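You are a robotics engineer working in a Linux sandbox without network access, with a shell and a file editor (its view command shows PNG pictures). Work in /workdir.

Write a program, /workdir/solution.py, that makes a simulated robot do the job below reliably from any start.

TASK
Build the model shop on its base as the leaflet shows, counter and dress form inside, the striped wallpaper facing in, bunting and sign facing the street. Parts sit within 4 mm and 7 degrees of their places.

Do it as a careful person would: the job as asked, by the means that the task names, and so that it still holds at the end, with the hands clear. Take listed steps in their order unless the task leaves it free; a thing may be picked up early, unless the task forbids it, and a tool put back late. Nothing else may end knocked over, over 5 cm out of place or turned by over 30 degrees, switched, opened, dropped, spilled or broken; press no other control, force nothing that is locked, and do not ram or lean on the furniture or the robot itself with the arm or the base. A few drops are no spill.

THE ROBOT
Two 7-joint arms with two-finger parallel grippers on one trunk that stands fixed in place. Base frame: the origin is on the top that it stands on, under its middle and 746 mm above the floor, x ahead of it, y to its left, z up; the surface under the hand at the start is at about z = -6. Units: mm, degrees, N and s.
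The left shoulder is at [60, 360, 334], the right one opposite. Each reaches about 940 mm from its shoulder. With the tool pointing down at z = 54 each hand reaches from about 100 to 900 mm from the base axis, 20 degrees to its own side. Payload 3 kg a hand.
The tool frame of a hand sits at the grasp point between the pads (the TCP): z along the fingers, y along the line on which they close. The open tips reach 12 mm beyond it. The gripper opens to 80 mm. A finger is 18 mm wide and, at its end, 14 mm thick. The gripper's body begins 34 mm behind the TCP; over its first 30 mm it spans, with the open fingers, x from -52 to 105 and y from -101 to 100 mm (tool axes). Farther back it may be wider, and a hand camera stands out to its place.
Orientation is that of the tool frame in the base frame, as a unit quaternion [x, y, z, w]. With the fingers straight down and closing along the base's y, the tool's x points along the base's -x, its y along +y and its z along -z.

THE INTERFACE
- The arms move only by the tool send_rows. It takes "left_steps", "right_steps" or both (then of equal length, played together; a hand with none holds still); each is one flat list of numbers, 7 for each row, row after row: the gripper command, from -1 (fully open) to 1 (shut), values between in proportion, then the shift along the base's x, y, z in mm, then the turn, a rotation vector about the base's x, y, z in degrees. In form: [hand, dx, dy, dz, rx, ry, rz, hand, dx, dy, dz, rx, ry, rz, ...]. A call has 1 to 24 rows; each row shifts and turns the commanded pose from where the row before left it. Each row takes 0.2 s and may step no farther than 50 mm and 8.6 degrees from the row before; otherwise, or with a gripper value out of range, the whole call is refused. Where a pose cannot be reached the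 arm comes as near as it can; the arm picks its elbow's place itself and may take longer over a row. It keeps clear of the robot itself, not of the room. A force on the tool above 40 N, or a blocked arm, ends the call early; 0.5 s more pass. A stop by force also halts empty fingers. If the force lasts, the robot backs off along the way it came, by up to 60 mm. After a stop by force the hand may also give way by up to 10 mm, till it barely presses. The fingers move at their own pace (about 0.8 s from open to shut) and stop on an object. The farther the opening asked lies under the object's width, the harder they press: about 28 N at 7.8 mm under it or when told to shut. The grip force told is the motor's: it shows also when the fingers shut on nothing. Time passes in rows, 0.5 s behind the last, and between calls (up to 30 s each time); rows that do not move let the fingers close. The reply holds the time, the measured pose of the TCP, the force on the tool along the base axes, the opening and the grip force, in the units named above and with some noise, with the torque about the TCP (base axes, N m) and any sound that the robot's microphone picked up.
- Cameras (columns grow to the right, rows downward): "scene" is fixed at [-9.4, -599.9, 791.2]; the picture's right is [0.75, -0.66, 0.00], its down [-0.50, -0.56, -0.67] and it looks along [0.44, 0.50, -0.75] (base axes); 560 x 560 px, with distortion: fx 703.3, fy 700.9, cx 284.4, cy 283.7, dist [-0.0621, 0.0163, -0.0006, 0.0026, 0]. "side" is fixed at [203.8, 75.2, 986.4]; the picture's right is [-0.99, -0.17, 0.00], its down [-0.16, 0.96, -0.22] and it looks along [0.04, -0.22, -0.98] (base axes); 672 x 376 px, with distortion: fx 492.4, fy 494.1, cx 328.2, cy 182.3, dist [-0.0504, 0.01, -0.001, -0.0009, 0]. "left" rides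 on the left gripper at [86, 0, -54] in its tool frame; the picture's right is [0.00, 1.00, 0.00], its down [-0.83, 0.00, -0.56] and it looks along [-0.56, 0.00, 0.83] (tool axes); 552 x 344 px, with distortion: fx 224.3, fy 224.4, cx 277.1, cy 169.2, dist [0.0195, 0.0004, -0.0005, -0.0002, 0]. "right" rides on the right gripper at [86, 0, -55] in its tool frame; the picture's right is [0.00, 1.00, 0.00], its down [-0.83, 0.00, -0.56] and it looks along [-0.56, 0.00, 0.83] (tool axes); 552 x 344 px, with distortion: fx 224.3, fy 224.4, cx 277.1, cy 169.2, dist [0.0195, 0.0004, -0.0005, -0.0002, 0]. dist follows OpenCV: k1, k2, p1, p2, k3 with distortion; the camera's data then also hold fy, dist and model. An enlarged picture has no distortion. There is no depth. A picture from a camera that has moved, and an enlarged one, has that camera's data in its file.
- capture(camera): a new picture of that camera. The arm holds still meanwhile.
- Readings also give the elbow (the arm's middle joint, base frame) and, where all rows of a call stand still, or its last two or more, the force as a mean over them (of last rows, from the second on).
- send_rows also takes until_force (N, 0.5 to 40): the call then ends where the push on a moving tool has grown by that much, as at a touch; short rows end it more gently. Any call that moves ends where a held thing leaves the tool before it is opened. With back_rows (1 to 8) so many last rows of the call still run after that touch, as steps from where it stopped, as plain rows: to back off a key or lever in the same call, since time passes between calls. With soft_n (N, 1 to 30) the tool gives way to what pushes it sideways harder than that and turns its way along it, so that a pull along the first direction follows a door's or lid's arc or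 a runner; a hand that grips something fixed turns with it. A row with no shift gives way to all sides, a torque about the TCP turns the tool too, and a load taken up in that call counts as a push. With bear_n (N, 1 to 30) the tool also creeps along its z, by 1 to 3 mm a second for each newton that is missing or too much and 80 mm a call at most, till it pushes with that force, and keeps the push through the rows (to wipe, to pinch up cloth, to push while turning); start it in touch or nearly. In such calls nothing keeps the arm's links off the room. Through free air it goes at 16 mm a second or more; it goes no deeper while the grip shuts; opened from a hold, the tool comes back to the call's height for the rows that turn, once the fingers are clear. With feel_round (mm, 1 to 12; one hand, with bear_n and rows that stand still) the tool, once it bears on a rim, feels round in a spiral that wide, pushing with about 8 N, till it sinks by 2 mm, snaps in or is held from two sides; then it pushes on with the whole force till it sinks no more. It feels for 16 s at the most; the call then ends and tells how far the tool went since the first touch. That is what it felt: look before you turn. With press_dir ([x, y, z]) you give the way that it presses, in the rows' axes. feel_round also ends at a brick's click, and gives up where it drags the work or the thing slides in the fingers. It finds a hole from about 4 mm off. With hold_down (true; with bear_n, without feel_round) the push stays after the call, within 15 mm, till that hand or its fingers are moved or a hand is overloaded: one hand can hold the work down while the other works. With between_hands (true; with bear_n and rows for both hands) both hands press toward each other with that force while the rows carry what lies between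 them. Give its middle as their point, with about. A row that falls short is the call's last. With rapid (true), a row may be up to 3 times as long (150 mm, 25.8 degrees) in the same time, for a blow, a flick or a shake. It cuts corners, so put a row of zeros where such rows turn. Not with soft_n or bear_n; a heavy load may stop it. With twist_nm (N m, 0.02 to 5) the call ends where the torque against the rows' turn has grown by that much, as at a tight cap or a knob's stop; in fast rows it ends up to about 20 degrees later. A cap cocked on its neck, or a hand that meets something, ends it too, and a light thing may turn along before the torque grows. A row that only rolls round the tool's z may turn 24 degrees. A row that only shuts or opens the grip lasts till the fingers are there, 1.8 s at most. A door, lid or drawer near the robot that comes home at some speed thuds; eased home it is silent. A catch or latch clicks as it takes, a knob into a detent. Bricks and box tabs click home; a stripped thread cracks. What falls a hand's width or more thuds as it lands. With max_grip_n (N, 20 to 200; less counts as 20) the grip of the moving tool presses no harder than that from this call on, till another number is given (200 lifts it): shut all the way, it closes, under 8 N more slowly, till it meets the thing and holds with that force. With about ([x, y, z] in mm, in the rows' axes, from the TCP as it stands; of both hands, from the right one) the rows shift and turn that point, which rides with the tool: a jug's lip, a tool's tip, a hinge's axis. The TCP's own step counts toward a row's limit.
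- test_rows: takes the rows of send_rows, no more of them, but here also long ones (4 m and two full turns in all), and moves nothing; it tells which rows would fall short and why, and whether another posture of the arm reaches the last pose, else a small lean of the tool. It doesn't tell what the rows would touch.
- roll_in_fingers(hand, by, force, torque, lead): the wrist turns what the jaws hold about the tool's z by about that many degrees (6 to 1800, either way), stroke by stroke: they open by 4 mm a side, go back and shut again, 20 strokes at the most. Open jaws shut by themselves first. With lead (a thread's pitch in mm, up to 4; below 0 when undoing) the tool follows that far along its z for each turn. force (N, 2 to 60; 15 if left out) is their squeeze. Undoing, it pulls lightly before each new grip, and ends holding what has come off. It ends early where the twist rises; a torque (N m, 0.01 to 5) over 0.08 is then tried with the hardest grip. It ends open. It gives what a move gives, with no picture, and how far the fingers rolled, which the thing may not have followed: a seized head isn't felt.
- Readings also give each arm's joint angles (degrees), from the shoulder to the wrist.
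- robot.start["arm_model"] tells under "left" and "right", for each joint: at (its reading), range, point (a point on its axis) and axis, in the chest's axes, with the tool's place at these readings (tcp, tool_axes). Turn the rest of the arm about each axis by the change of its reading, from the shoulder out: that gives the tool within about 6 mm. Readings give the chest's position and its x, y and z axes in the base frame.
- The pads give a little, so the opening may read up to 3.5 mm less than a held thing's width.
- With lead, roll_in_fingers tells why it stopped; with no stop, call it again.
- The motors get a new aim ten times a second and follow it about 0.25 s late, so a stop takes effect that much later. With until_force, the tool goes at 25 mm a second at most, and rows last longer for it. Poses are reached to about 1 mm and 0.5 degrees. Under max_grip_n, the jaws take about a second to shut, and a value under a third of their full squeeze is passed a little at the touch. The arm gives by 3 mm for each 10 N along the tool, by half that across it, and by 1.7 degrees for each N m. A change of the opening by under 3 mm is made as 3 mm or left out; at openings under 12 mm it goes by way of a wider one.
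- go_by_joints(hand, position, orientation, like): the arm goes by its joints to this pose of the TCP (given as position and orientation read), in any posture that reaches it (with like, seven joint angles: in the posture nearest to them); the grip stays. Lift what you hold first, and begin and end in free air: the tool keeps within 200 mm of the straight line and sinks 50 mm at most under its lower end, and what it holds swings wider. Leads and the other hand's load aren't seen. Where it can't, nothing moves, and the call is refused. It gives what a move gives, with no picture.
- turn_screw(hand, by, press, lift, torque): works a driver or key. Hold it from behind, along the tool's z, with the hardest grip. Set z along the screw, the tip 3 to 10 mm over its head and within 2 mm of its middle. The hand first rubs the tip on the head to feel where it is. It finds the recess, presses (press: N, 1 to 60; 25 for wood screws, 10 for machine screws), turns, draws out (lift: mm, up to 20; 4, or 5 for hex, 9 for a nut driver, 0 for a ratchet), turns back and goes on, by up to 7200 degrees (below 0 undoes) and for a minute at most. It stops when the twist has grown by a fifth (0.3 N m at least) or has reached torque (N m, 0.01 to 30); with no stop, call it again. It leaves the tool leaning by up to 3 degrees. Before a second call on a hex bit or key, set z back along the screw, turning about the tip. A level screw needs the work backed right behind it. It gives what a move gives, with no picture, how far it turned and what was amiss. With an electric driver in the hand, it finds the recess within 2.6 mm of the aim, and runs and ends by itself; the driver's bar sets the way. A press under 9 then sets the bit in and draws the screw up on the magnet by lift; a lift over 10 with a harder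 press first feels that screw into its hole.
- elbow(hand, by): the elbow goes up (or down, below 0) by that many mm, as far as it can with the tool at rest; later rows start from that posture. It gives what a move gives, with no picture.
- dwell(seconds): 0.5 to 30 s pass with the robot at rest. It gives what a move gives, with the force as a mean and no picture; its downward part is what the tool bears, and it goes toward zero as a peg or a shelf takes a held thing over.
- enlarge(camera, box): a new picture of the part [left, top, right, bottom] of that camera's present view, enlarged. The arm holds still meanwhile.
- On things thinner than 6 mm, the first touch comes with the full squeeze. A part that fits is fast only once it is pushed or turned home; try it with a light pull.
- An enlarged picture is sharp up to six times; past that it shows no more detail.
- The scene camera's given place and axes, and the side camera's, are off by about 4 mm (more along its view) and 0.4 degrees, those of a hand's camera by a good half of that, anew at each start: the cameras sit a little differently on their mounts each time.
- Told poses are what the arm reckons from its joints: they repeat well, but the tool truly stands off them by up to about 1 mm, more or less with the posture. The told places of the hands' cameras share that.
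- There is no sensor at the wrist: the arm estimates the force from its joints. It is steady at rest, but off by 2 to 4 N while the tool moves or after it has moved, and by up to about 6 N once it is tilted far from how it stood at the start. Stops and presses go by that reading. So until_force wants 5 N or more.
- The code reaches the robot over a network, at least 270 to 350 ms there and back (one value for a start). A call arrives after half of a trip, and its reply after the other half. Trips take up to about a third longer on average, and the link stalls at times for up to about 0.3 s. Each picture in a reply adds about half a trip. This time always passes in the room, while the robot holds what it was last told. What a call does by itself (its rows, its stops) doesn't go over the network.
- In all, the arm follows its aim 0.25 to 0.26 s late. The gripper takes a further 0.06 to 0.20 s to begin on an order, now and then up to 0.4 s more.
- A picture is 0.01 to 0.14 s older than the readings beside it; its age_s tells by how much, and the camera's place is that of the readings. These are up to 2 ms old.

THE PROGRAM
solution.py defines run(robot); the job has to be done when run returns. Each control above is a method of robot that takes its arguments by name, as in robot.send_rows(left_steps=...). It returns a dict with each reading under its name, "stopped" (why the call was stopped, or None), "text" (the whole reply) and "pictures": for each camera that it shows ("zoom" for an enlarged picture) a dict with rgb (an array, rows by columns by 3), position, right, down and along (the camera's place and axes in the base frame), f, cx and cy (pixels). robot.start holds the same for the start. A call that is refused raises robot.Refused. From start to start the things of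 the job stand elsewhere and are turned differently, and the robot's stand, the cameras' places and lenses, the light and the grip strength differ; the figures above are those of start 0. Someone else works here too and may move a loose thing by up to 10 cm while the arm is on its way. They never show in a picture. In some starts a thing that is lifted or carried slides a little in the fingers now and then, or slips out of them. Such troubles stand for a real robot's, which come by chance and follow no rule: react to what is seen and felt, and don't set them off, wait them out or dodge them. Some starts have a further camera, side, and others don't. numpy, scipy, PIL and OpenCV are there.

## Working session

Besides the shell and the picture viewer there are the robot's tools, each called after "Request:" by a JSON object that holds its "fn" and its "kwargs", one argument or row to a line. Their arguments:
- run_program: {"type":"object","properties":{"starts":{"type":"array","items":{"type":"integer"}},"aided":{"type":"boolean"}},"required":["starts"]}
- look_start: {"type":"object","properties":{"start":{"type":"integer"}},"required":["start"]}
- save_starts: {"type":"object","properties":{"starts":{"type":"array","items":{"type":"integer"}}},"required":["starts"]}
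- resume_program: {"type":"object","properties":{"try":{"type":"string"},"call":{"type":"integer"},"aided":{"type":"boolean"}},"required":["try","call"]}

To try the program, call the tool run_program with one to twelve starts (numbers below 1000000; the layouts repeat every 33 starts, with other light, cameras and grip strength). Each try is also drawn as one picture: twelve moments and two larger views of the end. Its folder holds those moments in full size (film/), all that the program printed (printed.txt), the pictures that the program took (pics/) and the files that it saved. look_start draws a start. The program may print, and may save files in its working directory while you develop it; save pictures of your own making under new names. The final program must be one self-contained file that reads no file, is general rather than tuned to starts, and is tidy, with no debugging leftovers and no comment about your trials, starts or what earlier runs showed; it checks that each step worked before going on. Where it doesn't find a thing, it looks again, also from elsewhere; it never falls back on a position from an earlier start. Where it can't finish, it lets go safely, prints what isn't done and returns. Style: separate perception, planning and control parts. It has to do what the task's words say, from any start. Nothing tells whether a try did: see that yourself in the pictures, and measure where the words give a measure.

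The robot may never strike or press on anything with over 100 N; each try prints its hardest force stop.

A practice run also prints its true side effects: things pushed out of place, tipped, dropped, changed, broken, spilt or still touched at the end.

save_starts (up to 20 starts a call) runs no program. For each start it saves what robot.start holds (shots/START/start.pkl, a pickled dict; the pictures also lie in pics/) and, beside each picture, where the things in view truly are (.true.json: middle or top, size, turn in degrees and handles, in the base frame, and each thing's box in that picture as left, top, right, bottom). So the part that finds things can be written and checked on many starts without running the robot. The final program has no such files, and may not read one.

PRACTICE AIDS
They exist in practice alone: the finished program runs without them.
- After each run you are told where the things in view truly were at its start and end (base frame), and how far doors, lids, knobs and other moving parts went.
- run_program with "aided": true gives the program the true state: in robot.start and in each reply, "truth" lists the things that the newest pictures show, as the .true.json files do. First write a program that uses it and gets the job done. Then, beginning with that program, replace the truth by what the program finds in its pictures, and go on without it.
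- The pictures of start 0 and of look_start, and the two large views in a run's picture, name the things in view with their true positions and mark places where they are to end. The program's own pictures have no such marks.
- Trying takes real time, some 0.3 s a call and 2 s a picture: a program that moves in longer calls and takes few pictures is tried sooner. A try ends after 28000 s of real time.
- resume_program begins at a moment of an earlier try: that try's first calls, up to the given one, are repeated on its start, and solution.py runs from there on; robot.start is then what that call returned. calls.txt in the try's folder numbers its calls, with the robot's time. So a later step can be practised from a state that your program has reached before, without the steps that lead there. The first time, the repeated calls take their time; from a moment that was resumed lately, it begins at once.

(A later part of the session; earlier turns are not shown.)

```bash
cd /workdir && cat dev/src/10_kit.py
```

```text
# =============================================================================
# The kit, at its nominal size
# =============================================================================

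TAB = 8.5
HOLE_DEPTH = 9.0
WALL_HEIGHT = 70.0
BASE_HEIGHT = 14.0
RACK_HEIGHT = 14.0


class Shape:
    """A solid of stacked rings: circles (radius, z) or rectangles (half length, half width, z).

    holes are the dark rectangles (x, y, length, width) in its top; hue is that of its paint, in degrees.
    """

    def __init__(self, profile, holes=(), hue=None):
        self.round = len(profile[0]) == 2
        if self.round:
            angles = np.radians(np.arange(0, 360, 15))
            ring = np.c_[np.cos(angles), np.sin(angles)]
            profile = [(r, r, z) for r, z in profile]
        else:
            ring = np.array([(1, 1), (-1, 1), (-1, -1), (1, -1)])
        self.profile, self.holes, self.hue = np.array(profile, float), holes, hue
        self.rings = np.array([np.c_[ring * (hx, hy), np.full(len(ring), z)] for hx, hy, z in profile])
        self.bottom, self.top = self.profile[[0, -1], 2]
        self.half = self.profile[:, :2].max(0)
        self.flat = self.half[1] < 3


def panel(length, tab_length, height=WALL_HEIGHT):
    tab, half = tab_length / 2, length / 2
    return Shape([(tab, 1.8, 0), (tab, 1.8, TAB), (half, 2, TAB), (half, 2, TAB + height)])


BASE = Shape([(95, 58, -BASE_HEIGHT), (95, 58, 0)], holes=[
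    (0, 47, 136, 4), (-73, 22, 4, 30), (73, 22, 4, 30), (-48, -3, 40, 4), (28, -3, 80, 4),
    (-30, 26, 30, 16), (28, 20, 14, 14), (-78, -36, 14, 14), (-18, -36, 14, 14), (78, -38, 14, 14)])
RACK = Shape([(82.5, 105, -RACK_HEIGHT), (82.5, 105, 0)], holes=[
    (0, 90, 136, 4), (0, 45, 80, 4), (-40, 0, 40, 4), (45, 0, 30, 4), (-45, -45, 30, 4), (-35, -90, 50, 4),
    (60, -45, 14, 14), (45, -90, 14, 14)])
ROOF = Shape([(68, 21, 0), (71, 23, 5), (79, 29, 5), (79, 29, 18)], holes=[(-12, -16, 50, 4), (55, 10, 13, 13)])
COUNTER = Shape([(14, 7, 0), (14.9, 7.9, 1), (14.9, 7.9, 27.5), (17, 9, 28.5), (17, 9, 31.5)], hue=172)
CHIMNEY = Shape([(5.5, 5.5, 0), (6.4, 6.4, 1), (6.4, 6.4, 28.5), (8, 8, 29), (8, 8, 32.5)], hue=10)
STAND = Shape([(5.9, 0), (6.9, 1), (6.9, 18), (2.2, 21), (2.2, 41.5), (1, 43.5)], hue=35)
FORM = Shape([(10, 0), (10, 3), (6.5, 14), (9.5, 25), (3, 29), (3, 33)], hue=290)
POT = Shape([(5.9, 0), (6.9, 1), (6.9, 10), (9.4, 24), (5.5, 24.2), (8.6, 28.5), (2.5, 31.8)], hue=8)
LAMP = Shape([(5.9, 0), (6.9, 1), (6.9, 20.5), (2.6, 26.5), (2.6, 65), (4.9, 65), (7.1, 79), (8.3, 79), (0.6, 85.5)])


@dataclass(eq=False)
class Thing:
    """A thing on the table; its frame lies at its foot, that of a board in its top."""
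    name: str
    shape: Shape
    pose: np.ndarray = None
    scale: float = 1.0

    def at(self, x=0.0, y=0.0, z=0.0, yaw=0.0):
        """Pose of a place that is given in this thing's nominal measures."""
        return self.pose @ pose(*np.multiply((x, y, z), self.scale), rz=yaw)

    def box(self, rings=None):
        """A block round the thing, or round so many of its lowest rings."""
        hx, hy, top = self.shape.profile[:rings].max(0)
        return Boxes.spanning(self.scale * np.array([-hx, hx, -hy, hy, self.shape.bottom, top]))

    @property
    def middle(self):
        return apply(self.pose, self.box().poses[0, :3, 3])

    @property
    def tilt(self):
        return angle_between(self.pose[:3, 2], UP)

    @property
    def heading(self):
        """The direction on the table of its length or, where it lies, of its upright."""
        return yaw_of(self.pose @ pose(ry=-90 * (45 < self.tilt < 135)))

    def corners(self, spare=0.0):
        return self.box().moved(self.pose).corners(spare)

    @property
    def placed(self):
        return False

    def vertices(self):
        return apply(self.pose, self.shape.rings.reshape(-1, 3) * self.scale)


@dataclass
class Hold:
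    """How a part is held.

    pose: its pose in the tool frame, which began as first; taken: its pose on the table before it was taken up.
    setbacks: how often it has failed to go home from this hold.
    """
    hand: str
    pose: np.ndarray
    width: float
    taken: np.ndarray = None
    setbacks: int = 0

    def __post_init__(self):
        self.first = self.pose


@dataclass(eq=False)
class Part(Thing):
    """A part of the shop.

    seat: x, y and z of its foot on the thing named in support.
    entry: how deep it goes into that thing, or over it.
    turns: the turns about its upright at which it is seated rightly.
    berth: x, y and z of its foot in the rack, if it has a place there.
    sidestep: how far beside its seat, along y, it comes down past its neighbours.
    pads: (x, z, closing direction, width) of the places where the fingers may take it.
    printed: the side, along y, on which a panel bears its stripes, bunting or letters.
    carrier: the name of the thing that it stands in now.
    fumbles: how often the fingers have failed to take it up where it fell.
    """
    support: str = "base"
    seat: tuple = ()
    entry: float = HOLE_DEPTH
    turns: tuple = (0,)
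    berth: tuple = None
    sidestep: float = 0.0
    pads: tuple = ()
    printed: int = 0
    carrier: str = None
    hold: Hold = None
    fumbles: int = 0

    def __post_init__(self):
        if self.berth and self.pose is None:
            self.carrier = "rack"

    @property
    def placed(self):
        return self.carrier == self.support

    @property
    def loose(self):
        return self.pose is not None and not self.hold and not self.carrier


def kit_parts():
    """The parts in the order of the leaflet's steps."""
    def wall(name, shape, seat, turn, berth, offsets=(0,), z=0.0, **more):
        return Part(name, shape, seat=(*seat, z - TAB), entry=TAB, turns=(turn,), berth=(*berth, -TAB),
                    pads=[(offset, shape.top - 14, 90, 4) for offset in offsets], **more)

    def turned(name, shape, seat, height, width, **more):
        return Part(name, shape, seat=seat, turns=tuple(range(0, 360, 15)),
                    pads=[(0, height, direction, width) for direction in range(0, 180, 15)], **more)

    return [
        Part("counter", COUNTER, seat=(-30, 26, -HOLE_DEPTH), turns=(0, 180),
             pads=[(0, 26, 90, 18), (0, 26, 0, 34), (10, 26, 90, 18), (-10, 26, 90, 18)]),
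        turned("stand", STAND, (28, 20, -HOLE_DEPTH), 21, 14),
        turned("dress form", FORM, (0, 0, 30), 25, 18, support="stand", entry=13.5),
        wall("long wall", panel(150, 136), (0, 47), 0, (0, 90), (0, -25, 25), printed=-1),
        wall("left wall", panel(44, 30), (-73, 22), -90, (-45, -45), (0, -10, 10), sidestep=-4, printed=1),
        wall("right wall", panel(44, 30), (73, 22), 90, (45, 0), (0, -10, 10), sidestep=-4, printed=1),
        wall("window", panel(94, 80), (28, -3), 0, (0, 45), (0, -24, 24), sidestep=-4, printed=-1),
        wall("gate", panel(54, 40), (-48, -3), 0, (-40, 0), (0, -14, 14), sidestep=-5, printed=1),
        Part("roof", ROOF, seat=(0, 22, WALL_HEIGHT - 5), entry=5, pads=[(x, 14, 90, 58) for x in (0, -20, 20)]),
        Part("chimney", CHIMNEY, support="roof", seat=(55, 10, ROOF.top - HOLE_DEPTH), turns=(0, 90, 180, 270),
             pads=[(0, 27, 0, 16), (0, 27, 90, 16)]),
        wall("sign", panel(64, 50, 24), (-12, -16), 0, (-35, -90), (0, -18, 18), ROOF.top, support="roof", printed=-1),
        turned("lamp", LAMP, (78, -38, -HOLE_DEPTH), 78, 16, berth=(45, -90, -HOLE_DEPTH)),
        turned("left pot", POT, (-78, -36, -HOLE_DEPTH), 23.5, 18),
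        turned("middle pot", POT, (-18, -36, -HOLE_DEPTH), 23.5, 18),
    ]
```

```bash
cd /workdir && grep -n -i "force\|stop" runs/053_start137/printed.txt | cut -c1-250 | head -20; echo; grep -n -i "above\|force stop\|overload" runs/053_start137/calls.txt | cut -c1-250 | head; sed -n '/==== counter/,/==== slide/p' runs/053_start137/printed.txt | cut -c1-170 | head -120
```

```text
(no output)
```

```bash
cd /workdir; ls runs/053_start137 | grep -v '^[0-9]' | head; cat dev/lg.py | head -30; cat dev/tw.py
```

```text
calls.txt
end-90.pkl
end-90.png
end90.pkl
end90.png
film
film.png
log.txt
look01.pkl
look02.pkl
# compact log: one line per carry; only odd ones unless 'all'
import sys,re,glob
def ints(s): return ','.join(f'{float(x):.0f}' for x in s.split())
for f in sorted(glob.glob('/workdir/runs/'+sys.argv[1]+'/log.txt')):
    print('#',f.split('/')[-2]);line='';odd=False
    def flush():
        global line,odd
        if line and (odd or len(sys.argv)>2): print(line[:460])
        line='';odd=False
    for l in open(f):
        w=l.split()
        if len(w)<2: continue
        k=w[1];m=re.search(r'\[([^\]]*)\] tilt (\d+)',l);miss=f' ({ints(m[1])} t{m[2]})' if m and '!!!' in l else ''
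        if k=='====': flush();line=w[0]+' '+re.sub(r'(\d+\.\d)\d+',r'\1',' '.join(w[2:])).replace(' to base','').replace(' lean ',' L').replace('.0 ',' ')+':';odd='rescue' in l or 'handover' in l
        elif k=='pushed': line+=f' p{float(w[4]):.0f}';odd|=line.count(' p')>3
        elif k=='confirm':
            if 0<=float(w[-1])<.55: line+=f' c:{w[2][:4]}{float(w[-1]):.2f}';odd=True
        elif k=='fit':
            s=float(w[3].split('/')[0])
            if s<.45 or miss: line+=f' [{w[2][:7]} {w[3]}{miss}]';odd=True
        elif k=='sighted':
            a,b=map(float,re.findall(r' (\d\.\d+|0)(?= )',l[7:])[:2])
            if a<.8 or miss: line+=f' S:{w[2][:4]} {a:.2f}/{b:.2f}{miss}';odd=True
        elif k=='examined':
            a,b=map(float,re.findall(r' (\d+\.\d+)',l[7:])[:2]);line+=f' E:{w[2][:4]} {a:.2f} t{b:.0f}{miss}';odd|=a<.8 or bool(miss)
        elif k=='saved':
            if w[3] in('wide','all','close'): line+=f' {w[3][0]}{w[2]}'
        elif k=='inspected':
            if float(w[2])<.5: line+=f' i{float(w[2]):.2f}';odd|=float(w[2])<.42
        elif k=='aligned':
# development only: fill a World from the truth
def fill_world(W,T,leaf_x=None):
    by={}
    for t in T: by.setdefault(t['name'],[]).append(t)
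    b=by['shop base'][0]; s=b['size'][0]/190; W.set_scale(s); W.table=b['foot_top_z'][0]
    P=lambda t,z=None: pose(t['centre'][0],t['centre'][1],W.table if z is None else z,rz=t['yaw'])
    W.base.pose=P(b,W.table+14*s)
    lw=by['long shop wall'][0]; W.rack.pose=P(lw,W.table+14*s)@pose(0,-90*s,0)
    for n,m in {'stand':'dress form stand','counter':'shop counter','roof':'shop roof','chimney':'chimney','dress form':'dress form'}.items():
        if m in by: W.things[n].pose=P(by[m][0])
    for n,t in zip(['left pot','middle pot'],by.get('rose pot',[])): W.things[n].pose=P(t)
    for p in W.parts:
        if p.berth: p.pose=W.rack.at(*p.berth);p.carrier='rack'
    l=by.get('shop leaflet')
    if l:
        l=l[0]; F=pose(l['centre'][0],l['centre'][1],W.table,rz=l['yaw']+90)@pose(-l['size'][1]/2)
    else: F=pose(leaf_x,-200,W.table)
    W.backdrop=Boxes.spanning((0,200,-1500,1500,-30,305)).moved(F@pose(ry=31))+backdrop([])
import pickle
def keep(name,p,png=True):
    if png: cv2.imwrite(name+'.png',p.rgb[::-1,::-1,::-1])
    pickle.dump({k:v for k,v in p.__dict__.items() if k in('tool','mount','rgb','focal','centre','size','told')}|{'rb':(p.robot.poses.astype('f'),p.robot.halves)},open(name+'.pkl','wb'))
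def fetch(f):
    p=Picture.__new__(Picture);p.__dict__.update(pickle.load(open(f,'rb')));return fix(p)
def fix(p):
    p.robot=Boxes(*p.rb) if hasattr(p,'rb') else finger_outline(p.opening).moved(p.tool)+COLUMNS;return p
def say(rig,h,tag=''):
    r=rig.reply;print(tag,'t',r['time'],h,r[h+'_position'],'F',r[h+'_contact_force'],'T',r[h+'_wrist_torque'],'w',r[h+'_width'],r[h+'_gripper_force'],r['stopped'],[l for l in r['text'].split('\n') if not l.startswith(('left_','right_','chest','time','left joints','right joints','truth'))])
def draw(things,p,blockers=None,gain=.7,k=1,reach=None):
    im=(255*(p.rgb/255)**gain).astype(np.uint8)
    if k!=1: im=cv2.resize(im,None,fx=k,fy=k,interpolation=cv2.INTER_CUBIC)
    for t in things:
        e=visible_edges(t,p,blockers)
        if not len(e): continue
        u,n,d=normals_in_picture(t,p,e);f,_,w,_=match_edges(t,p,e,.5)
        good=w*(np.abs(dot(f-u,n))/d<2.5*np.hypot(.11,.4/d))
        for a,g in zip(u,good): cv2.circle(im,tuple(int(round(x)) for x in ((a+.5)*k-.5)*16),int(1.1*16),(0,255,0) if g>.5 else (0,255,255) if g>0 else (255,0,0),-1,cv2.LINE_AA,4)
    return im[::-1,::-1]
class Spy:
    """logs refusals and gathers the truth"""
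    def __init__(s,robot): s.r=robot;s.seen={};s.start=robot.start;s.Refused=robot.Refused;s.last={};s.note(robot.start)
    def note(s,r):
        for t in r.get('truth',[]): s.seen[t['name'],tuple(t['centre'])]=t
        if r.get('truth'):
            s.last=r['truth'];A=LOG.setdefault('all',{})
            for n in {t['name'] for t in s.last}:
                new=[t for t in s.last if t['name']==n];old=[k for k in A if k[0]==n]
                if len(new)<len(old): old=[min(old,key=lambda k:norm(np.subtract(k[1],t['centre']))) for t in new]
                for k in set(old): del A[k]
                for t in new: A[n,tuple(t['centre'])]=t
            LOG['truth']=list(A.values())
    def __getattr__(s,k):
        f=getattr(s.r,k)
        def g(**a):
            try: r=f(**a)
            except s.Refused as e: note('REFUSED',k,{x:np.round(v,1).tolist() if isinstance(v,list) else v for x,v in a.items()},e);raise
            if k in('enlarge','capture'): s.note(r)
            LOG['t']=r.get('time',LOG['t'])
            if k in('send_rows','go_by_joints'):
                x=[l for l in r['text'].split('\n') if l and not l.startswith(('left_','right_','chest','time','left joints','right joints','truth'))]
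                if r['stopped'] or any('ound' in l for l in x): note('  REPLY',k,[l[:36] if 'as much as was asked' in l else l for l in x])
            if k=='go_by_joints':
                e=np.abs(np.array(r[a['hand']+'_joint angles'])-a['like']).max()
                if e>6 or r['stopped']: note('GO off',e,r['stopped'],np.round(a['like']),r[a['hand']+'_joint angles'])
            if k=='send_rows' and 'out of reach' in r['text']: note('SHORT',[l for l in r['text'].split('\n') if 'out of reach' in l])
            return r
        return g
np.set_printoptions(suppress=True,precision=2,linewidth=200)
LOG={'n':0,'t':0,'f':None,'pics':True,'all':{}}
def note(*a):
    if LOG['f'] is None: LOG['f']=open('log.txt','w')
    print(f"{LOG['t']:6.0f}",*[round(float(x),3) if isinstance(x,(float,np.floating)) else x for x in a],file=LOG['f'],flush=True)
def shot(thing,p,blockers,fit):
    LOG['n']+=1;name=f"{LOG['n']:03d}_{thing.name.replace(' ','_')}"
    note('  fit',name,f'{fit.worst_share:.2f}/{sum(map(len,fit.met))}',fit.values,'true-est',truth_miss(thing,p))
    d={k:v for k,v in p.__dict__.items() if k in('tool','mount','focal','centre','size','told')}|{'rb':(p.robot.poses.astype('f'),p.robot.halves)}
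    if not hasattr(p,'file'): p.file=name+'.jpg';cv2.imwrite(p.file,p.rgb[::-1,::-1,::-1],[cv2.IMWRITE_JPEG_QUALITY,96,cv2.IMWRITE_JPEG_SAMPLING_FACTOR,cv2.IMWRITE_JPEG_SAMPLING_FACTOR_444])
    pickle.dump((name,p.file,d,thing.name,thing.pose,thing.scale,None if blockers is None else (blockers.poses,blockers.halves)),open('shots.pkl','ab'))
def shots(run):
    f=open(run+'/shots.pkl','rb');out={};W=World()
    while True:
        try: name,file,d,n,P,s,b=pickle.load(f)
        except EOFError: return out
        p=Picture.__new__(Picture);p.__dict__.update(d);fix(p);p.rgb=np.ascontiguousarray(cv2.imread(run+'/'+file)[::-1,::-1,::-1]);p.file=file
        import copy;t=copy.copy(W.things[n]);t.pose=P;t.scale=s;out[int(name[:3])]=(t,p,None if b is None else Boxes(*b))

NAMES={'stand':'dress form stand','counter':'shop counter','roof':'shop roof','chimney':'chimney','dress form':'dress form','base':'shop base','rack':'wall rack','long wall':'long shop wall','left wall':'short shop wall','right wall':'short shop wall','window':'window panel','gate':'gate panel','sign':'shop sign','lamp':'street lamp','left pot':'rose pot','middle pot':'rose pot'}
def truth_miss(thing,p):
    c=thing.at(z=(thing.shape.top+thing.shape.bottom)/2)[:3,3];T=[t for t in LOG.get('truth',[]) if t['name']==NAMES[thing.name]]
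    if not T: return ''
    t=min(T,key=lambda t:norm(t['centre']-c));d=(t['centre']-c)
    return f"{d.round(1)} tilt {t['tilt']}"+(f" !!! tool {(d@p.tool[:3,:3]).round(1)}" if norm(d)>3 else '')
def slim(p):
    return {k:v for k,v in p.__dict__.items() if k in('tool','mount','focal','centre','size','told')}|{'rb':(p.robot.poses.astype('f'),p.robot.halves),'jpg':cv2.imencode('.jpg',p.rgb,[cv2.IMWRITE_JPEG_QUALITY,97,cv2.IMWRITE_JPEG_SAMPLING_FACTOR,cv2.IMWRITE_JPEG_SAMPLING_FACTOR_444])[1]}
def unslim(d):
    p=Picture.__new__(Picture);p.__dict__.update(d);p.rgb=cv2.imdecode(d['jpg'],1);return fix(p)
def state(W):
    return dict(table=W.table,scale=W.base.scale,room=W.room.astype('f2'),bd=(W.backdrop.poses,W.backdrop.halves),st=(W.strays.poses,W.strays.halves),
      things={n:(t.pose,getattr(t,'carrier',None),t.hold and (t.hold.hand,t.hold.pose,t.hold.width,t.hold.taken) if isinstance(t,Part) else None) for n,t in W.things.items()})
def unstate(d,W=None):
    W=W or World();W.table=d['table'];W.set_scale(d['scale']);W.room=d['room'].astype(float);W.backdrop=Boxes(*d['bd']);W.strays=Boxes(*d['st'])
    for n,(P,c,h) in d['things'].items():
        t=W.things[n];t.pose=P
        if isinstance(t,Part): t.carrier=c;t.hold=h and Hold(*h)
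    return W
def HOOK(kind,*a):
    if kind=='carry': return DROP(*a)
    eyes,pics,*more=a;LOG['k']=LOG.get('k',0)+1;note('  saved',LOG['k'],kind)
    pickle.dump(dict(kind=kind,world=state(eyes.world),pics=[slim(p) for p in pics],name=more and more[0].name,area=more and more[1],truth=list(LOG['all'].values())),open(f"look{LOG['k']:02d}.pkl",'wb'))
def DROP(*a): pass
def look(f):
    d=pickle.load(open(f,'rb'));W=unstate(d['world']);return W,[unslim(p) for p in d['pics']],d['name'] and W.things[d['name']],d
def report(b,robot):
    W=b.world
    if not robot.start.get('truth'): return
    try:
        b.hands.withdraw();b.mover.park('right');robot.seen.clear()
        for hd in (90,-90):
            b.eyes.aim('left',W.base.at(z=30)[:3,3],(yaw_of(W.base.pose)+hd,0,300));keep(f'end{hd}',b.rig.look('left',W.base.corners(60)))
    except Trouble as e: note('report',e)
    T=list(robot.seen.values());t=[t for t in T if t['name']=='shop base'][0];s=W.base.scale
    B=pose(*t['centre'],rz=t['yaw'])@pose(z=7*s);V=World();V.set_scale(s);V.base.pose=B;bad=[]
    for p in V.parts:
        p.pose=V.seated_pose(p);c=p.at(z=p.shape.top/2)[:3,3];C=[t for t in T if t['name']==NAMES[p.name]]
        if not C: note('END',p.name,'unseen');continue
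        t=min(C,key=lambda t:norm(t['centre']-c));d=(t['centre']-c)@B[:3,:3];dy=min(abs(wrap(t['yaw']-yaw_of(B)-a)) for a in p.turns)*(not p.shape.round)
        note('END',p.name,d.round(1),t['tilt'],dy)
        if norm(d)>2.6 or t['tilt']>4 or dy>4: bad.append((p.name,d.round(1).tolist(),t['tilt'],round(dy)))
    print('BAD',bad[:2],len(bad))
def EXPERIMENT(*a): pass
```

```bash
cd /workdir && grep -n "REPLY" runs/053_start137/log.txt | grep -v "the push on the tool\|push on" | cut -c1-330 | head -12; echo; awk '$1>=170 && $1<=420' runs/053_start137/log.txt | cut -c1-190 | head -110
```

```text
30:   245   REPLY send_rows ['stopped in row 6 (right hand): the f']
34:   254   REPLY send_rows ['stopped in row 17 (right hand): the ']
44:   280   REPLY send_rows ['stopped in row 5 (right hand): the f']
48:   288   REPLY send_rows ['stopped in row 9 (right hand): the f']
58:   315   REPLY send_rows ['stopped in row 12 (right hand): the ']
62:   322   REPLY send_rows ['stopped in row 9 (right hand): the f']
74:   355   REPLY send_rows ['stopped in row 6 (right hand): the f']
78:   362   REPLY send_rows ['stopped in row 10 (right hand): the ']
89:   388   REPLY send_rows ['stops so far: 1, the hardest at 40 N', 'stopped in row 5 (right hand): the force on the tool passed its limit at 40 N (the readings are from after the stop); the commanded pose is now the measured one']
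93:   400   REPLY send_rows ['stops so far: 2, the hardest at 53 N', 'stopped in row 6 (right hand): the force on the tool passed its limit at 53 N (the readings are from after the stop); the commanded pose is now the measured one']
116:   561   REPLY send_rows ['stops so far: 2, the hardest at 53 N', 'stopped in row 7 (left hand): the fo']
120:   573   REPLY send_rows ['stops so far: 2, the hardest at 53 N', 'stopped in row 6 (left hand): the fo']

   173 GO off 6.095 None [-30.  -2.  60. 151.   4.  30.  96.] [-24.2, -2.1, 53.6, 151.2, 3.0, 30.1, 97.0]
   179   saved 3 close
   179 examined left pot 1.097 0.0 [-0.3 -0.  -0.2] tilt 0
   179 sighted middle pot 0.884 0.533 [ 0.8  0.4 -0.2] tilt 0
   179 sighted chimney 1.063 0.539 [0.6 1.2 0.4] tilt 0
   179 sighted stand 0.876 0.469 [0.2 1.7 0.2] tilt 0
   179   saved 4 survey
   179 ==== counter right 6.893 lean -22.0 to base
   215   fit 001_counter 0.85/68 [ 0.88  0.31 -0.05  0.06 -0.03 -0.28] true-est [-0.4  0.4  1. ] tilt 0
   217   fit 002_counter 0.40/138 [-0.01 -0.02 -0.27  0.06 -0.03  0.01] true-est [-0.4  0.4  1.2] tilt 0
   220   fit 003_counter 0.87/140 [-0.16  0.61 -0.04  0.05  0.   -0.18] true-est [-0.2 -0.2  0.9] tilt 0
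   223 shut 31.3 32.424 [ 2.6 -1.1  1.6]
   223 lift
   231   fit 004_counter 0.83/52 [-0.39 -0.16  0.09 -0.04 -0.02  0.02] true-est [0.2 0.  1.1] tilt 0
   231   fit 005_base 1.00/443 [ 0.25  0.39 -0.53  0.02 -0.03 -0.02] true-est [ 0.2 -0.5  0.8] tilt 0
   241   fit 006_counter 0.83/52 [ 0.02 -0.04  0.05 -0.01  0.02 -0.03] true-est [ 0.1 -0.3  1.1] tilt 0
   241   fit 007_base 1.00/356 [ 0.01  0.44 -0.49  0.09 -0.06 -0.01] true-est [ 0.2 -1.   0.7] tilt 0
   245   REPLY send_rows ['stopped in row 6 (right hand): the f']
   245 pushed 0 6.0 7.118 [ 0.34 -0.04]
   247   fit 008_counter 0.83/52 [-0.04  0.01  0.06 -0.01 -0.06  0.02] true-est [ 0.5 -0.8  1. ] tilt 0
   247   fit 009_base 1.00/363 [-0.18  0.16 -0.45  0.1  -0.04  0.01] true-est [ 0.4 -0.1  0.7] tilt 0
   254   REPLY send_rows ['stopped in row 17 (right hand): the ']
   254 pushed 1 6.0 8.078 [1.29 0.68]
   256   fit 010_counter 0.83/52 [-0.02  0.01  0.06 -0.   -0.09  0.01] true-est [-0.2  0.1  0.7] tilt 0
   256   fit 011_base 1.00/366 [ 0.68  0.04 -0.49  0.07 -0.05 -0.07] true-est [-0.3 -0.2  0.7] tilt 0
   263   aligned [ 0.1  -1.11  0.68  0.02  0.02 -0.02] 0.947
   270   aligned [-0.58 -0.97  0.37  0.02 -0.04  0.03] 0.933
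   270   fit 012_counter 0.83/135 [ 0.   -0.    0.01  0.01 -0.02 -0.02 -0.12 -0.13 -0.1  -0.1  -0.18 -0.08] true-est [-0.2  0.   0.7] tilt 0
   270   fit 013_counter 0.83/135 [ 0.   -0.    0.01  0.01 -0.02 -0.02 -0.12 -0.13 -0.1  -0.1  -0.18 -0.08] true-est [-0.2  0.   0.7] tilt 0
   270   fit 014_counter 0.83/135 [ 0.   -0.    0.01  0.01 -0.02 -0.02 -0.12 -0.13 -0.1  -0.1  -0.18 -0.08] true-est [-0.2  0.   0.7] tilt 0
   270 inspected 0.828 [0.   0.01 0.01] [ 0.02 -0.   -0.02]
   280   REPLY send_rows ['stopped in row 5 (right hand): the f']
   280 pushed 2 6.0 8.742 [-0.51  2.05]
   282   fit 015_counter 0.83/52 [ 0.02 -0.   -0.02 -0.    0.05  0.01] true-est [-0.3  0.1  1.2] tilt 0
   282   fit 016_base 1.00/366 [-0.21 -0.08 -0.47  0.08 -0.04  0.01] true-est [-0.1 -0.1  0.7] tilt 0
   288   REPLY send_rows ['stopped in row 9 (right hand): the f']
   288 pushed 3 6.0 8.726 [ 1.53 -0.6 ]
   289   fit 017_counter 0.81/52 [-0.   -0.    0.07  0.   -0.07 -0.07] true-est [0.4 0.1 1. ] tilt 0
   289   fit 018_base 1.00/360 [ 0.46 -0.06 -0.48  0.09 -0.05 -0.02] true-est [-0.6 -0.   0.7] tilt 0
   297   aligned [-0.17 -0.97  0.35  0.02  0.05 -0.04] 0.946
   304   aligned [-0.63 -0.74  0.39  0.02 -0.03  0.  ] 0.94
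   304   fit 019_counter 0.81/135 [-0.01 -0.    0.02  0.01 -0.03 -0.   -0.23 -0.16 -0.1  -0.08 -0.17 -0.07] true-est [0.4 0.1 0.9] tilt 0
   304   fit 020_counter 0.81/135 [-0.01 -0.    0.02  0.01 -0.03 -0.   -0.23 -0.16 -0.1  -0.08 -0.17 -0.07] true-est [0.4 0.1 0.9] tilt 0
   304   fit 021_counter 0.81/135 [-0.01 -0.    0.02  0.01 -0.03 -0.   -0.23 -0.16 -0.1  -0.08 -0.17 -0.07] true-est [0.4 0.1 0.9] tilt 0
   304 inspected 0.813 [0.   0.01 0.02] [ 0.03 -0.01 -0.  ]
   315   REPLY send_rows ['stopped in row 12 (right hand): the ']
   315 pushed 4 6.0 8.022 [0.28 0.85]
   317   fit 022_counter 0.80/52 [ 0.01 -0.01  0.09 -0.02 -0.11  0.02] true-est [-0.4 -0.   0.6] tilt 0
   317   fit 023_base 1.00/358 [ 0.41  0.38 -0.64  0.1  -0.04 -0.05] true-est [ 0.  -0.4  0.9] tilt 0
   322   REPLY send_rows ['stopped in row 9 (right hand): the f']
   322 pushed 5 6.0 8.595 [-2.28  0.67]
   322 TROUBLE the counter does not go home
   334   fit 024_counter 0.74/147 [-0.1   0.07  0.23  0.08 -0.06 -0.04  0.08  0.11  0.31  0.15  0.1  -0.47] true-est [ 0.4 -0.1  0. ] tilt 0
   334   fit 025_counter 0.74/147 [-0.1   0.07  0.23  0.08 -0.06 -0.04  0.08  0.11  0.31  0.15  0.1  -0.47] true-est [ 0.4 -0.1  0. ] tilt 0
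   334   fit 026_counter 0.74/147 [-0.1   0.07  0.23  0.08 -0.06 -0.04  0.08  0.11  0.31  0.15  0.1  -0.47] true-est [ 0.4 -0.1  0. ] tilt 0
   334 inspected 0.757 [-0.12 -0.    0.23] [ 0.1   0.03 -0.04]
   340 ==== counter right 5.147 lean -22.395 to base
   341   fit 027_counter 0.82/52 [ 0.07  0.01 -0.11  0.04  0.01 -0.04] true-est [0.3 0.  0.8] tilt 0
   341   fit 028_base 1.00/443 [-0.17  0.17 -0.68  0.02 -0.03  0.03] true-est [-0.8 -0.6  0.9] tilt 0
   351   fit 029_counter 0.83/52 [-0.01 -0.03  0.03  0.02  0.02 -0.02] true-est [0.3 0.2 0.9] tilt 0
   351   fit 030_base 1.00/356 [-0.06  0.03 -0.58  0.07 -0.07  0.  ] true-est [-0.8 -0.6  0.8] tilt 0
   355   REPLY send_rows ['stopped in row 6 (right hand): the f']
   355 pushed 0 6.0 7.544 [0.2  0.21]
   357   fit 031_counter 0.83/52 [ 0.01  0.01 -0.    0.02 -0.02  0.02] true-est [-0.4 -0.3  0.6] tilt 0
   357   fit 032_base 1.00/362 [-0.04  0.27 -0.55  0.08 -0.06 -0.07] true-est [0.3 0.1 0.8] tilt 0
   362   REPLY send_rows ['stopped in row 10 (right hand): the ']
   362 pushed 1 6.0 8.743 [1.48 0.61]
   364   fit 033_counter 0.83/52 [-0.03 -0.03  0.13 -0.05  0.04  0.1 ] true-est [ 0.1 -0.5  0.7] tilt 0
   364   fit 034_base 1.00/370 [ 0.1   0.06 -0.41  0.06 -0.05  0.03] true-est [0.2 0.1 0.6] tilt 0
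   371 GO off 6.2 None [  57.  -13.   39.  160.  138.   -2. -120.] [54.8, -14.1, 42.3, 161.4, 134.0, -1.0, -113.8]
   371   aligned [-0.22 -1.31  0.4   0.02  0.03 -0.04] 0.951
   378   aligned [-0.68 -0.48  0.22  0.04 -0.06  0.01] 0.935
   378   fit 035_counter 0.83/135 [ 0.01  0.01 -0.01 -0.11 -0.09 -0.07 -0.19 -0.21 -0.04 -0.13 -0.26 -0.02] true-est [ 0.1 -0.4  0.7] tilt 0
   378   fit 036_counter 0.83/135 [ 0.01  0.01 -0.01 -0.11 -0.09 -0.07 -0.19 -0.21 -0.04 -0.13 -0.26 -0.02] true-est [ 0.1 -0.4  0.7] tilt 0
   378   fit 037_counter 0.83/135 [ 0.01  0.01 -0.01 -0.11 -0.09 -0.07 -0.19 -0.21 -0.04 -0.13 -0.26 -0.02] true-est [ 0.1 -0.4  0.7] tilt 0
   378 inspected 0.819 [ 0.06  0.02 -0.01] [ 0.02 -0.14 -0.07]
   388   REPLY send_rows ['stops so far: 1, the hardest at 40 N', 'stopped in row 5 (right hand): the force on the tool passed its limit at 40 N (the readings are from after the stop); the c
   388 pushed 2 6.0 8.952 [0.79 2.42]
   390   fit 038_counter 0.83/52 [-0.01 -0.02  0.03 -0.03 -0.01  0.05] true-est [ 0.5 -0.6  0.4] tilt 0
   390   fit 039_base 1.00/370 [-0.28 -0.01 -0.45  0.09 -0.04 -0.03] true-est [0.5 0.1 0.7] tilt 0
   400   REPLY send_rows ['stops so far: 2, the hardest at 53 N', 'stopped in row 6 (right hand): the force on the tool passed its limit at 53 N (the readings are from after the stop); the c
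   400 pushed 3 6.0 0.19 [0.47 0.3 ]
   406   fit 040_base 1.00/332 [ 0.67 -0.56 -0.44  0.05 -0.02 -0.1 ] true-est [-0.2 -0.4  0.7] tilt 0
   406   fit 041_counter 0.84/55 [ 0.15  0.45 -0.27  0.67  0.38  0.02] true-est [0.3 0.2 0.4] tilt 0
   406 confirm counter 0.841
   406 ==== slide base [75. 25.] 105.0
```

```bash
cd /workdir && head -3 runs/053_start137/calls.txt | cut -c1-300; awk 'NR>=125 && NR<=235' runs/053_start137/calls.txt | cut -c1-200 | grep -v enlarge | head -70; ls runs/053_start137/film; python3 dev/show.py runs/053_start137 35 36 37 39; cat dev/show.py
```

```text
1 1.1 s send_rows
2 2.3 s send_rows
3 4.6 s go_by_joints
127 274.4 s go_by_joints
128 276.4 s go_by_joints
129 278.3 s send_rows
130 280.1 s send_rows
131 282.0 s send_rows
134 284.9 s send_rows
135 287.6 s send_rows
136 289.4 s send_rows
140 294.3 s go_by_joints
141 296.6 s go_by_joints
144 300.0 s go_by_joints
145 301.8 s go_by_joints
146 303.8 s go_by_joints
149 308.0 s go_by_joints
150 310.0 s go_by_joints
151 311.8 s send_rows
152 315.0 s send_rows
153 316.8 s send_rows
156 319.7 s send_rows
157 322.4 s send_rows
158 324.0 s send_rows
159 326.1 s send_rows
161 329.1 s go_by_joints
162 331.4 s go_by_joints
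164 334.3 s go_by_joints
166 337.9 s go_by_joints
167 339.8 s go_by_joints
168 341.2 s go_by_joints
171 342.6 s test_rows
172 343.6 s send_rows
173 348.2 s send_rows
174 350.6 s send_rows
177 352.9 s send_rows
178 354.9 s send_rows
179 356.7 s send_rows
182 359.4 s send_rows
183 362.3 s send_rows
184 364.1 s send_rows
188 369.1 s go_by_joints
189 371.1 s go_by_joints
192 374.4 s go_by_joints
193 376.3 s go_by_joints
194 378.1 s go_by_joints
197 382.7 s go_by_joints
198 384.7 s go_by_joints
199 386.5 s send_rows
200 388.2 s send_rows
201 390.0 s send_rows
204 392.9 s send_rows
205 398.3 s send_rows
206 400.4 s send_rows
207 402.0 s send_rows
208 403.6 s send_rows
209 405.8 s send_rows
212 419.7 s send_rows
213 422.0 s go_by_joints
214 424.9 s go_by_joints
215 426.8 s go_by_joints
216 428.8 s go_by_joints
217 429.1 s test_rows
219 431.4 s send_rows
222 434.7 s send_rows
225 436.7 s send_rows
226 438.5 s send_rows
227 440.4 s send_rows
228 442.2 s send_rows
229 444.0 s send_rows
230 445.8 s send_rows
231 447.6 s send_rows
232 449.5 s send_rows
00_0s.png
01_26s.png
02_105s.png
03_165s.png
04_239s.png
05_300s.png
06_420s.png
07_526s.png
08_651s.png
09_804s.png
10_1098s.png
11_1281s.png
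exec(open('/workdir/dev/env.py').read())
S=shots(glob.glob('/workdir/runs/'+sys.argv[1]+'*')[0]);ims=[]
for a in sys.argv[2:]:
    ks=list(map(int,a.split('+')));p=S[ks[0]][1]
    im=draw([S[ks[0]][0]],p,S[ks[0]][2]).copy()
    for k in ks[1:]:
        o=draw([S[k][0]],p,S[k][2]);m=(o!=draw([],p)).any(-1);im[m]=o[m]
    cv2.putText(im,a+' '+S[ks[0]][0].name,(4,14),0,.5,(255,0,255),1,cv2.LINE_AA);ims.append(im)
sv(tile(ims,3 if len(ims)>4 or len(ims)==3 else 2))Traceback (most recent call last):
  File "/workdir/dev/show.py", line 2, in <module>
    S=shots(glob.glob('/workdir/runs/'+sys.argv[1]+'*')[0]);ims=[]
            ~~~~~~~~~~~~~~~~~~~~~~~~~~~~~~~~~~~~~~~~~~~^^^
IndexError: list index out of range
```

```bash
cd /workdir && python3 dev/show.py 053_start137 35 36 37 39; sed -n '/^# ===/,$p' dev/src/45_space.py | head -70
```

```text
# =============================================================================
# Planning: free space
# =============================================================================

OTHER = {"left": "right", "right": "left"}
CAMERA_TILT = 34.2
CAMERA_IN_TOOL = np.array([86.0, 0.0, -54.5])
CAMERA_POSE = pose(*CAMERA_IN_TOOL, ry=-CAMERA_TILT)
HAND_BODY = (Boxes.spanning((-21, 21, -95, 95, -45, -34), (-21, 21, -102, 102, -112, -45),
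                            (-45, 45, -45, 45, -150, -100), (-37, 37, -89, 89, -142, -100),
                            (-52, -20, -17, 17, -84, -46), (20, 80, -8, 8, -100, -68))
             + Boxes.spanning((-14, 12, -17, 17, -25, 1)).moved(CAMERA_POSE))
FINGER_BLOCKS = 8
MOVING_BALLS = (BALL_LINK >= 2) & (BALL_LINK <= 6)
EASY_POSTURE = np.array([0.0, 0.0, 0.0, 120.0, 0.0, 60.0, -45.0])
JOINT_WEIGHT = np.array([1.5, 2.0, 1.2, 1.2, 0.7, 0.7, 0.3])
# Postures in which an arm waits, turned away from the work, while the other one moves.
RESTS = {"left": np.array([[0, -38, 0, 142, 0, 76, -45]], float),
         "right": np.array([[-41, -28, -19, 138, -9, 69, -9], [-79, -25, 0, 137, 0, 68, -35],
                            [0, -45, -50, 136, -33, 79, 12]], float)}


def hand_boxes(opening, spare=0.0):
    """The hand in its tool frame: first the fingers, which also cover the spare opening, then the body."""
    inner, outer = opening / 2, min(opening + spare, 80) / 2
    fingers = [(-half, half, side * inner, side * (outer + thick), z0, z1) for side in (-1, 1)
               for half, thick, z0, z1 in ((9.2, 14.5, -7, 10), (7, 14.5, 9, 12.3), (10.5, 21, -19, -7),
                                           (10.5, 27, -35, -19))]
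    return Boxes.spanning(*fingers) + HAND_BODY


def tool_frame(heading, lean=0.0):
    """The fingers point down and then lean toward the heading, which is where the camera looks."""
    return pose(rz=heading) @ pose(ry=180 - lean)


def strain(joints):
    """How awkward postures are: far from the easy one, or near the end of a joint's travel."""
    room = np.minimum(joints - JOINT_LOW - (0, 0, 0, 25, 0, 0, 0), JOINT_HIGH - (0, 0, 0, -8, 0, 25, 0) - joints)
    return ((np.maximum(25 - room, 0) / 10) ** 2).sum(-1) + (((joints - EASY_POSTURE) / 100) ** 2) @ JOINT_WEIGHT / 2


def travel(a, b):
    return norm((np.asarray(a) - b) * JOINT_WEIGHT)


def ball_gap(centres, radii, others, other_radii):
    squares = (dot(centres, centres)[..., None] + dot(others, others)[..., None, :]
               - 2 * centres @ others.swapaxes(-1, -2))
    return (np.sqrt(np.maximum(squares, 0)) - radii[:, None] - other_radii).min((-1, -2))


def tool_gap(obstacles, tool, T):
    """Distance from the blocks of a tool to the obstacles, for any array of its poses."""
    poses = T[..., None, :, :] @ tool.poses
    halves = np.broadcast_to(tool.halves, poses.shape[:-2] + (3,))
    return obstacles.gaps(poses.reshape(-1, 4, 4), halves.reshape(-1, 3)).reshape(poses.shape[:-2]).min(-1)


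def seen_from(T, points):
    return (points - T[..., None, :3, 3]) @ T[..., :3, :3]


def keep_off_gap(tool, T):
    return (tool.distances(seen_from(T, KEEP_OFF[:, :3])).min(-1) - KEEP_OFF[:, 3]).min(-1)


class Space:
    """The free space of one arm while the other stands still. bare and load are blocks in the tool frame."""
```

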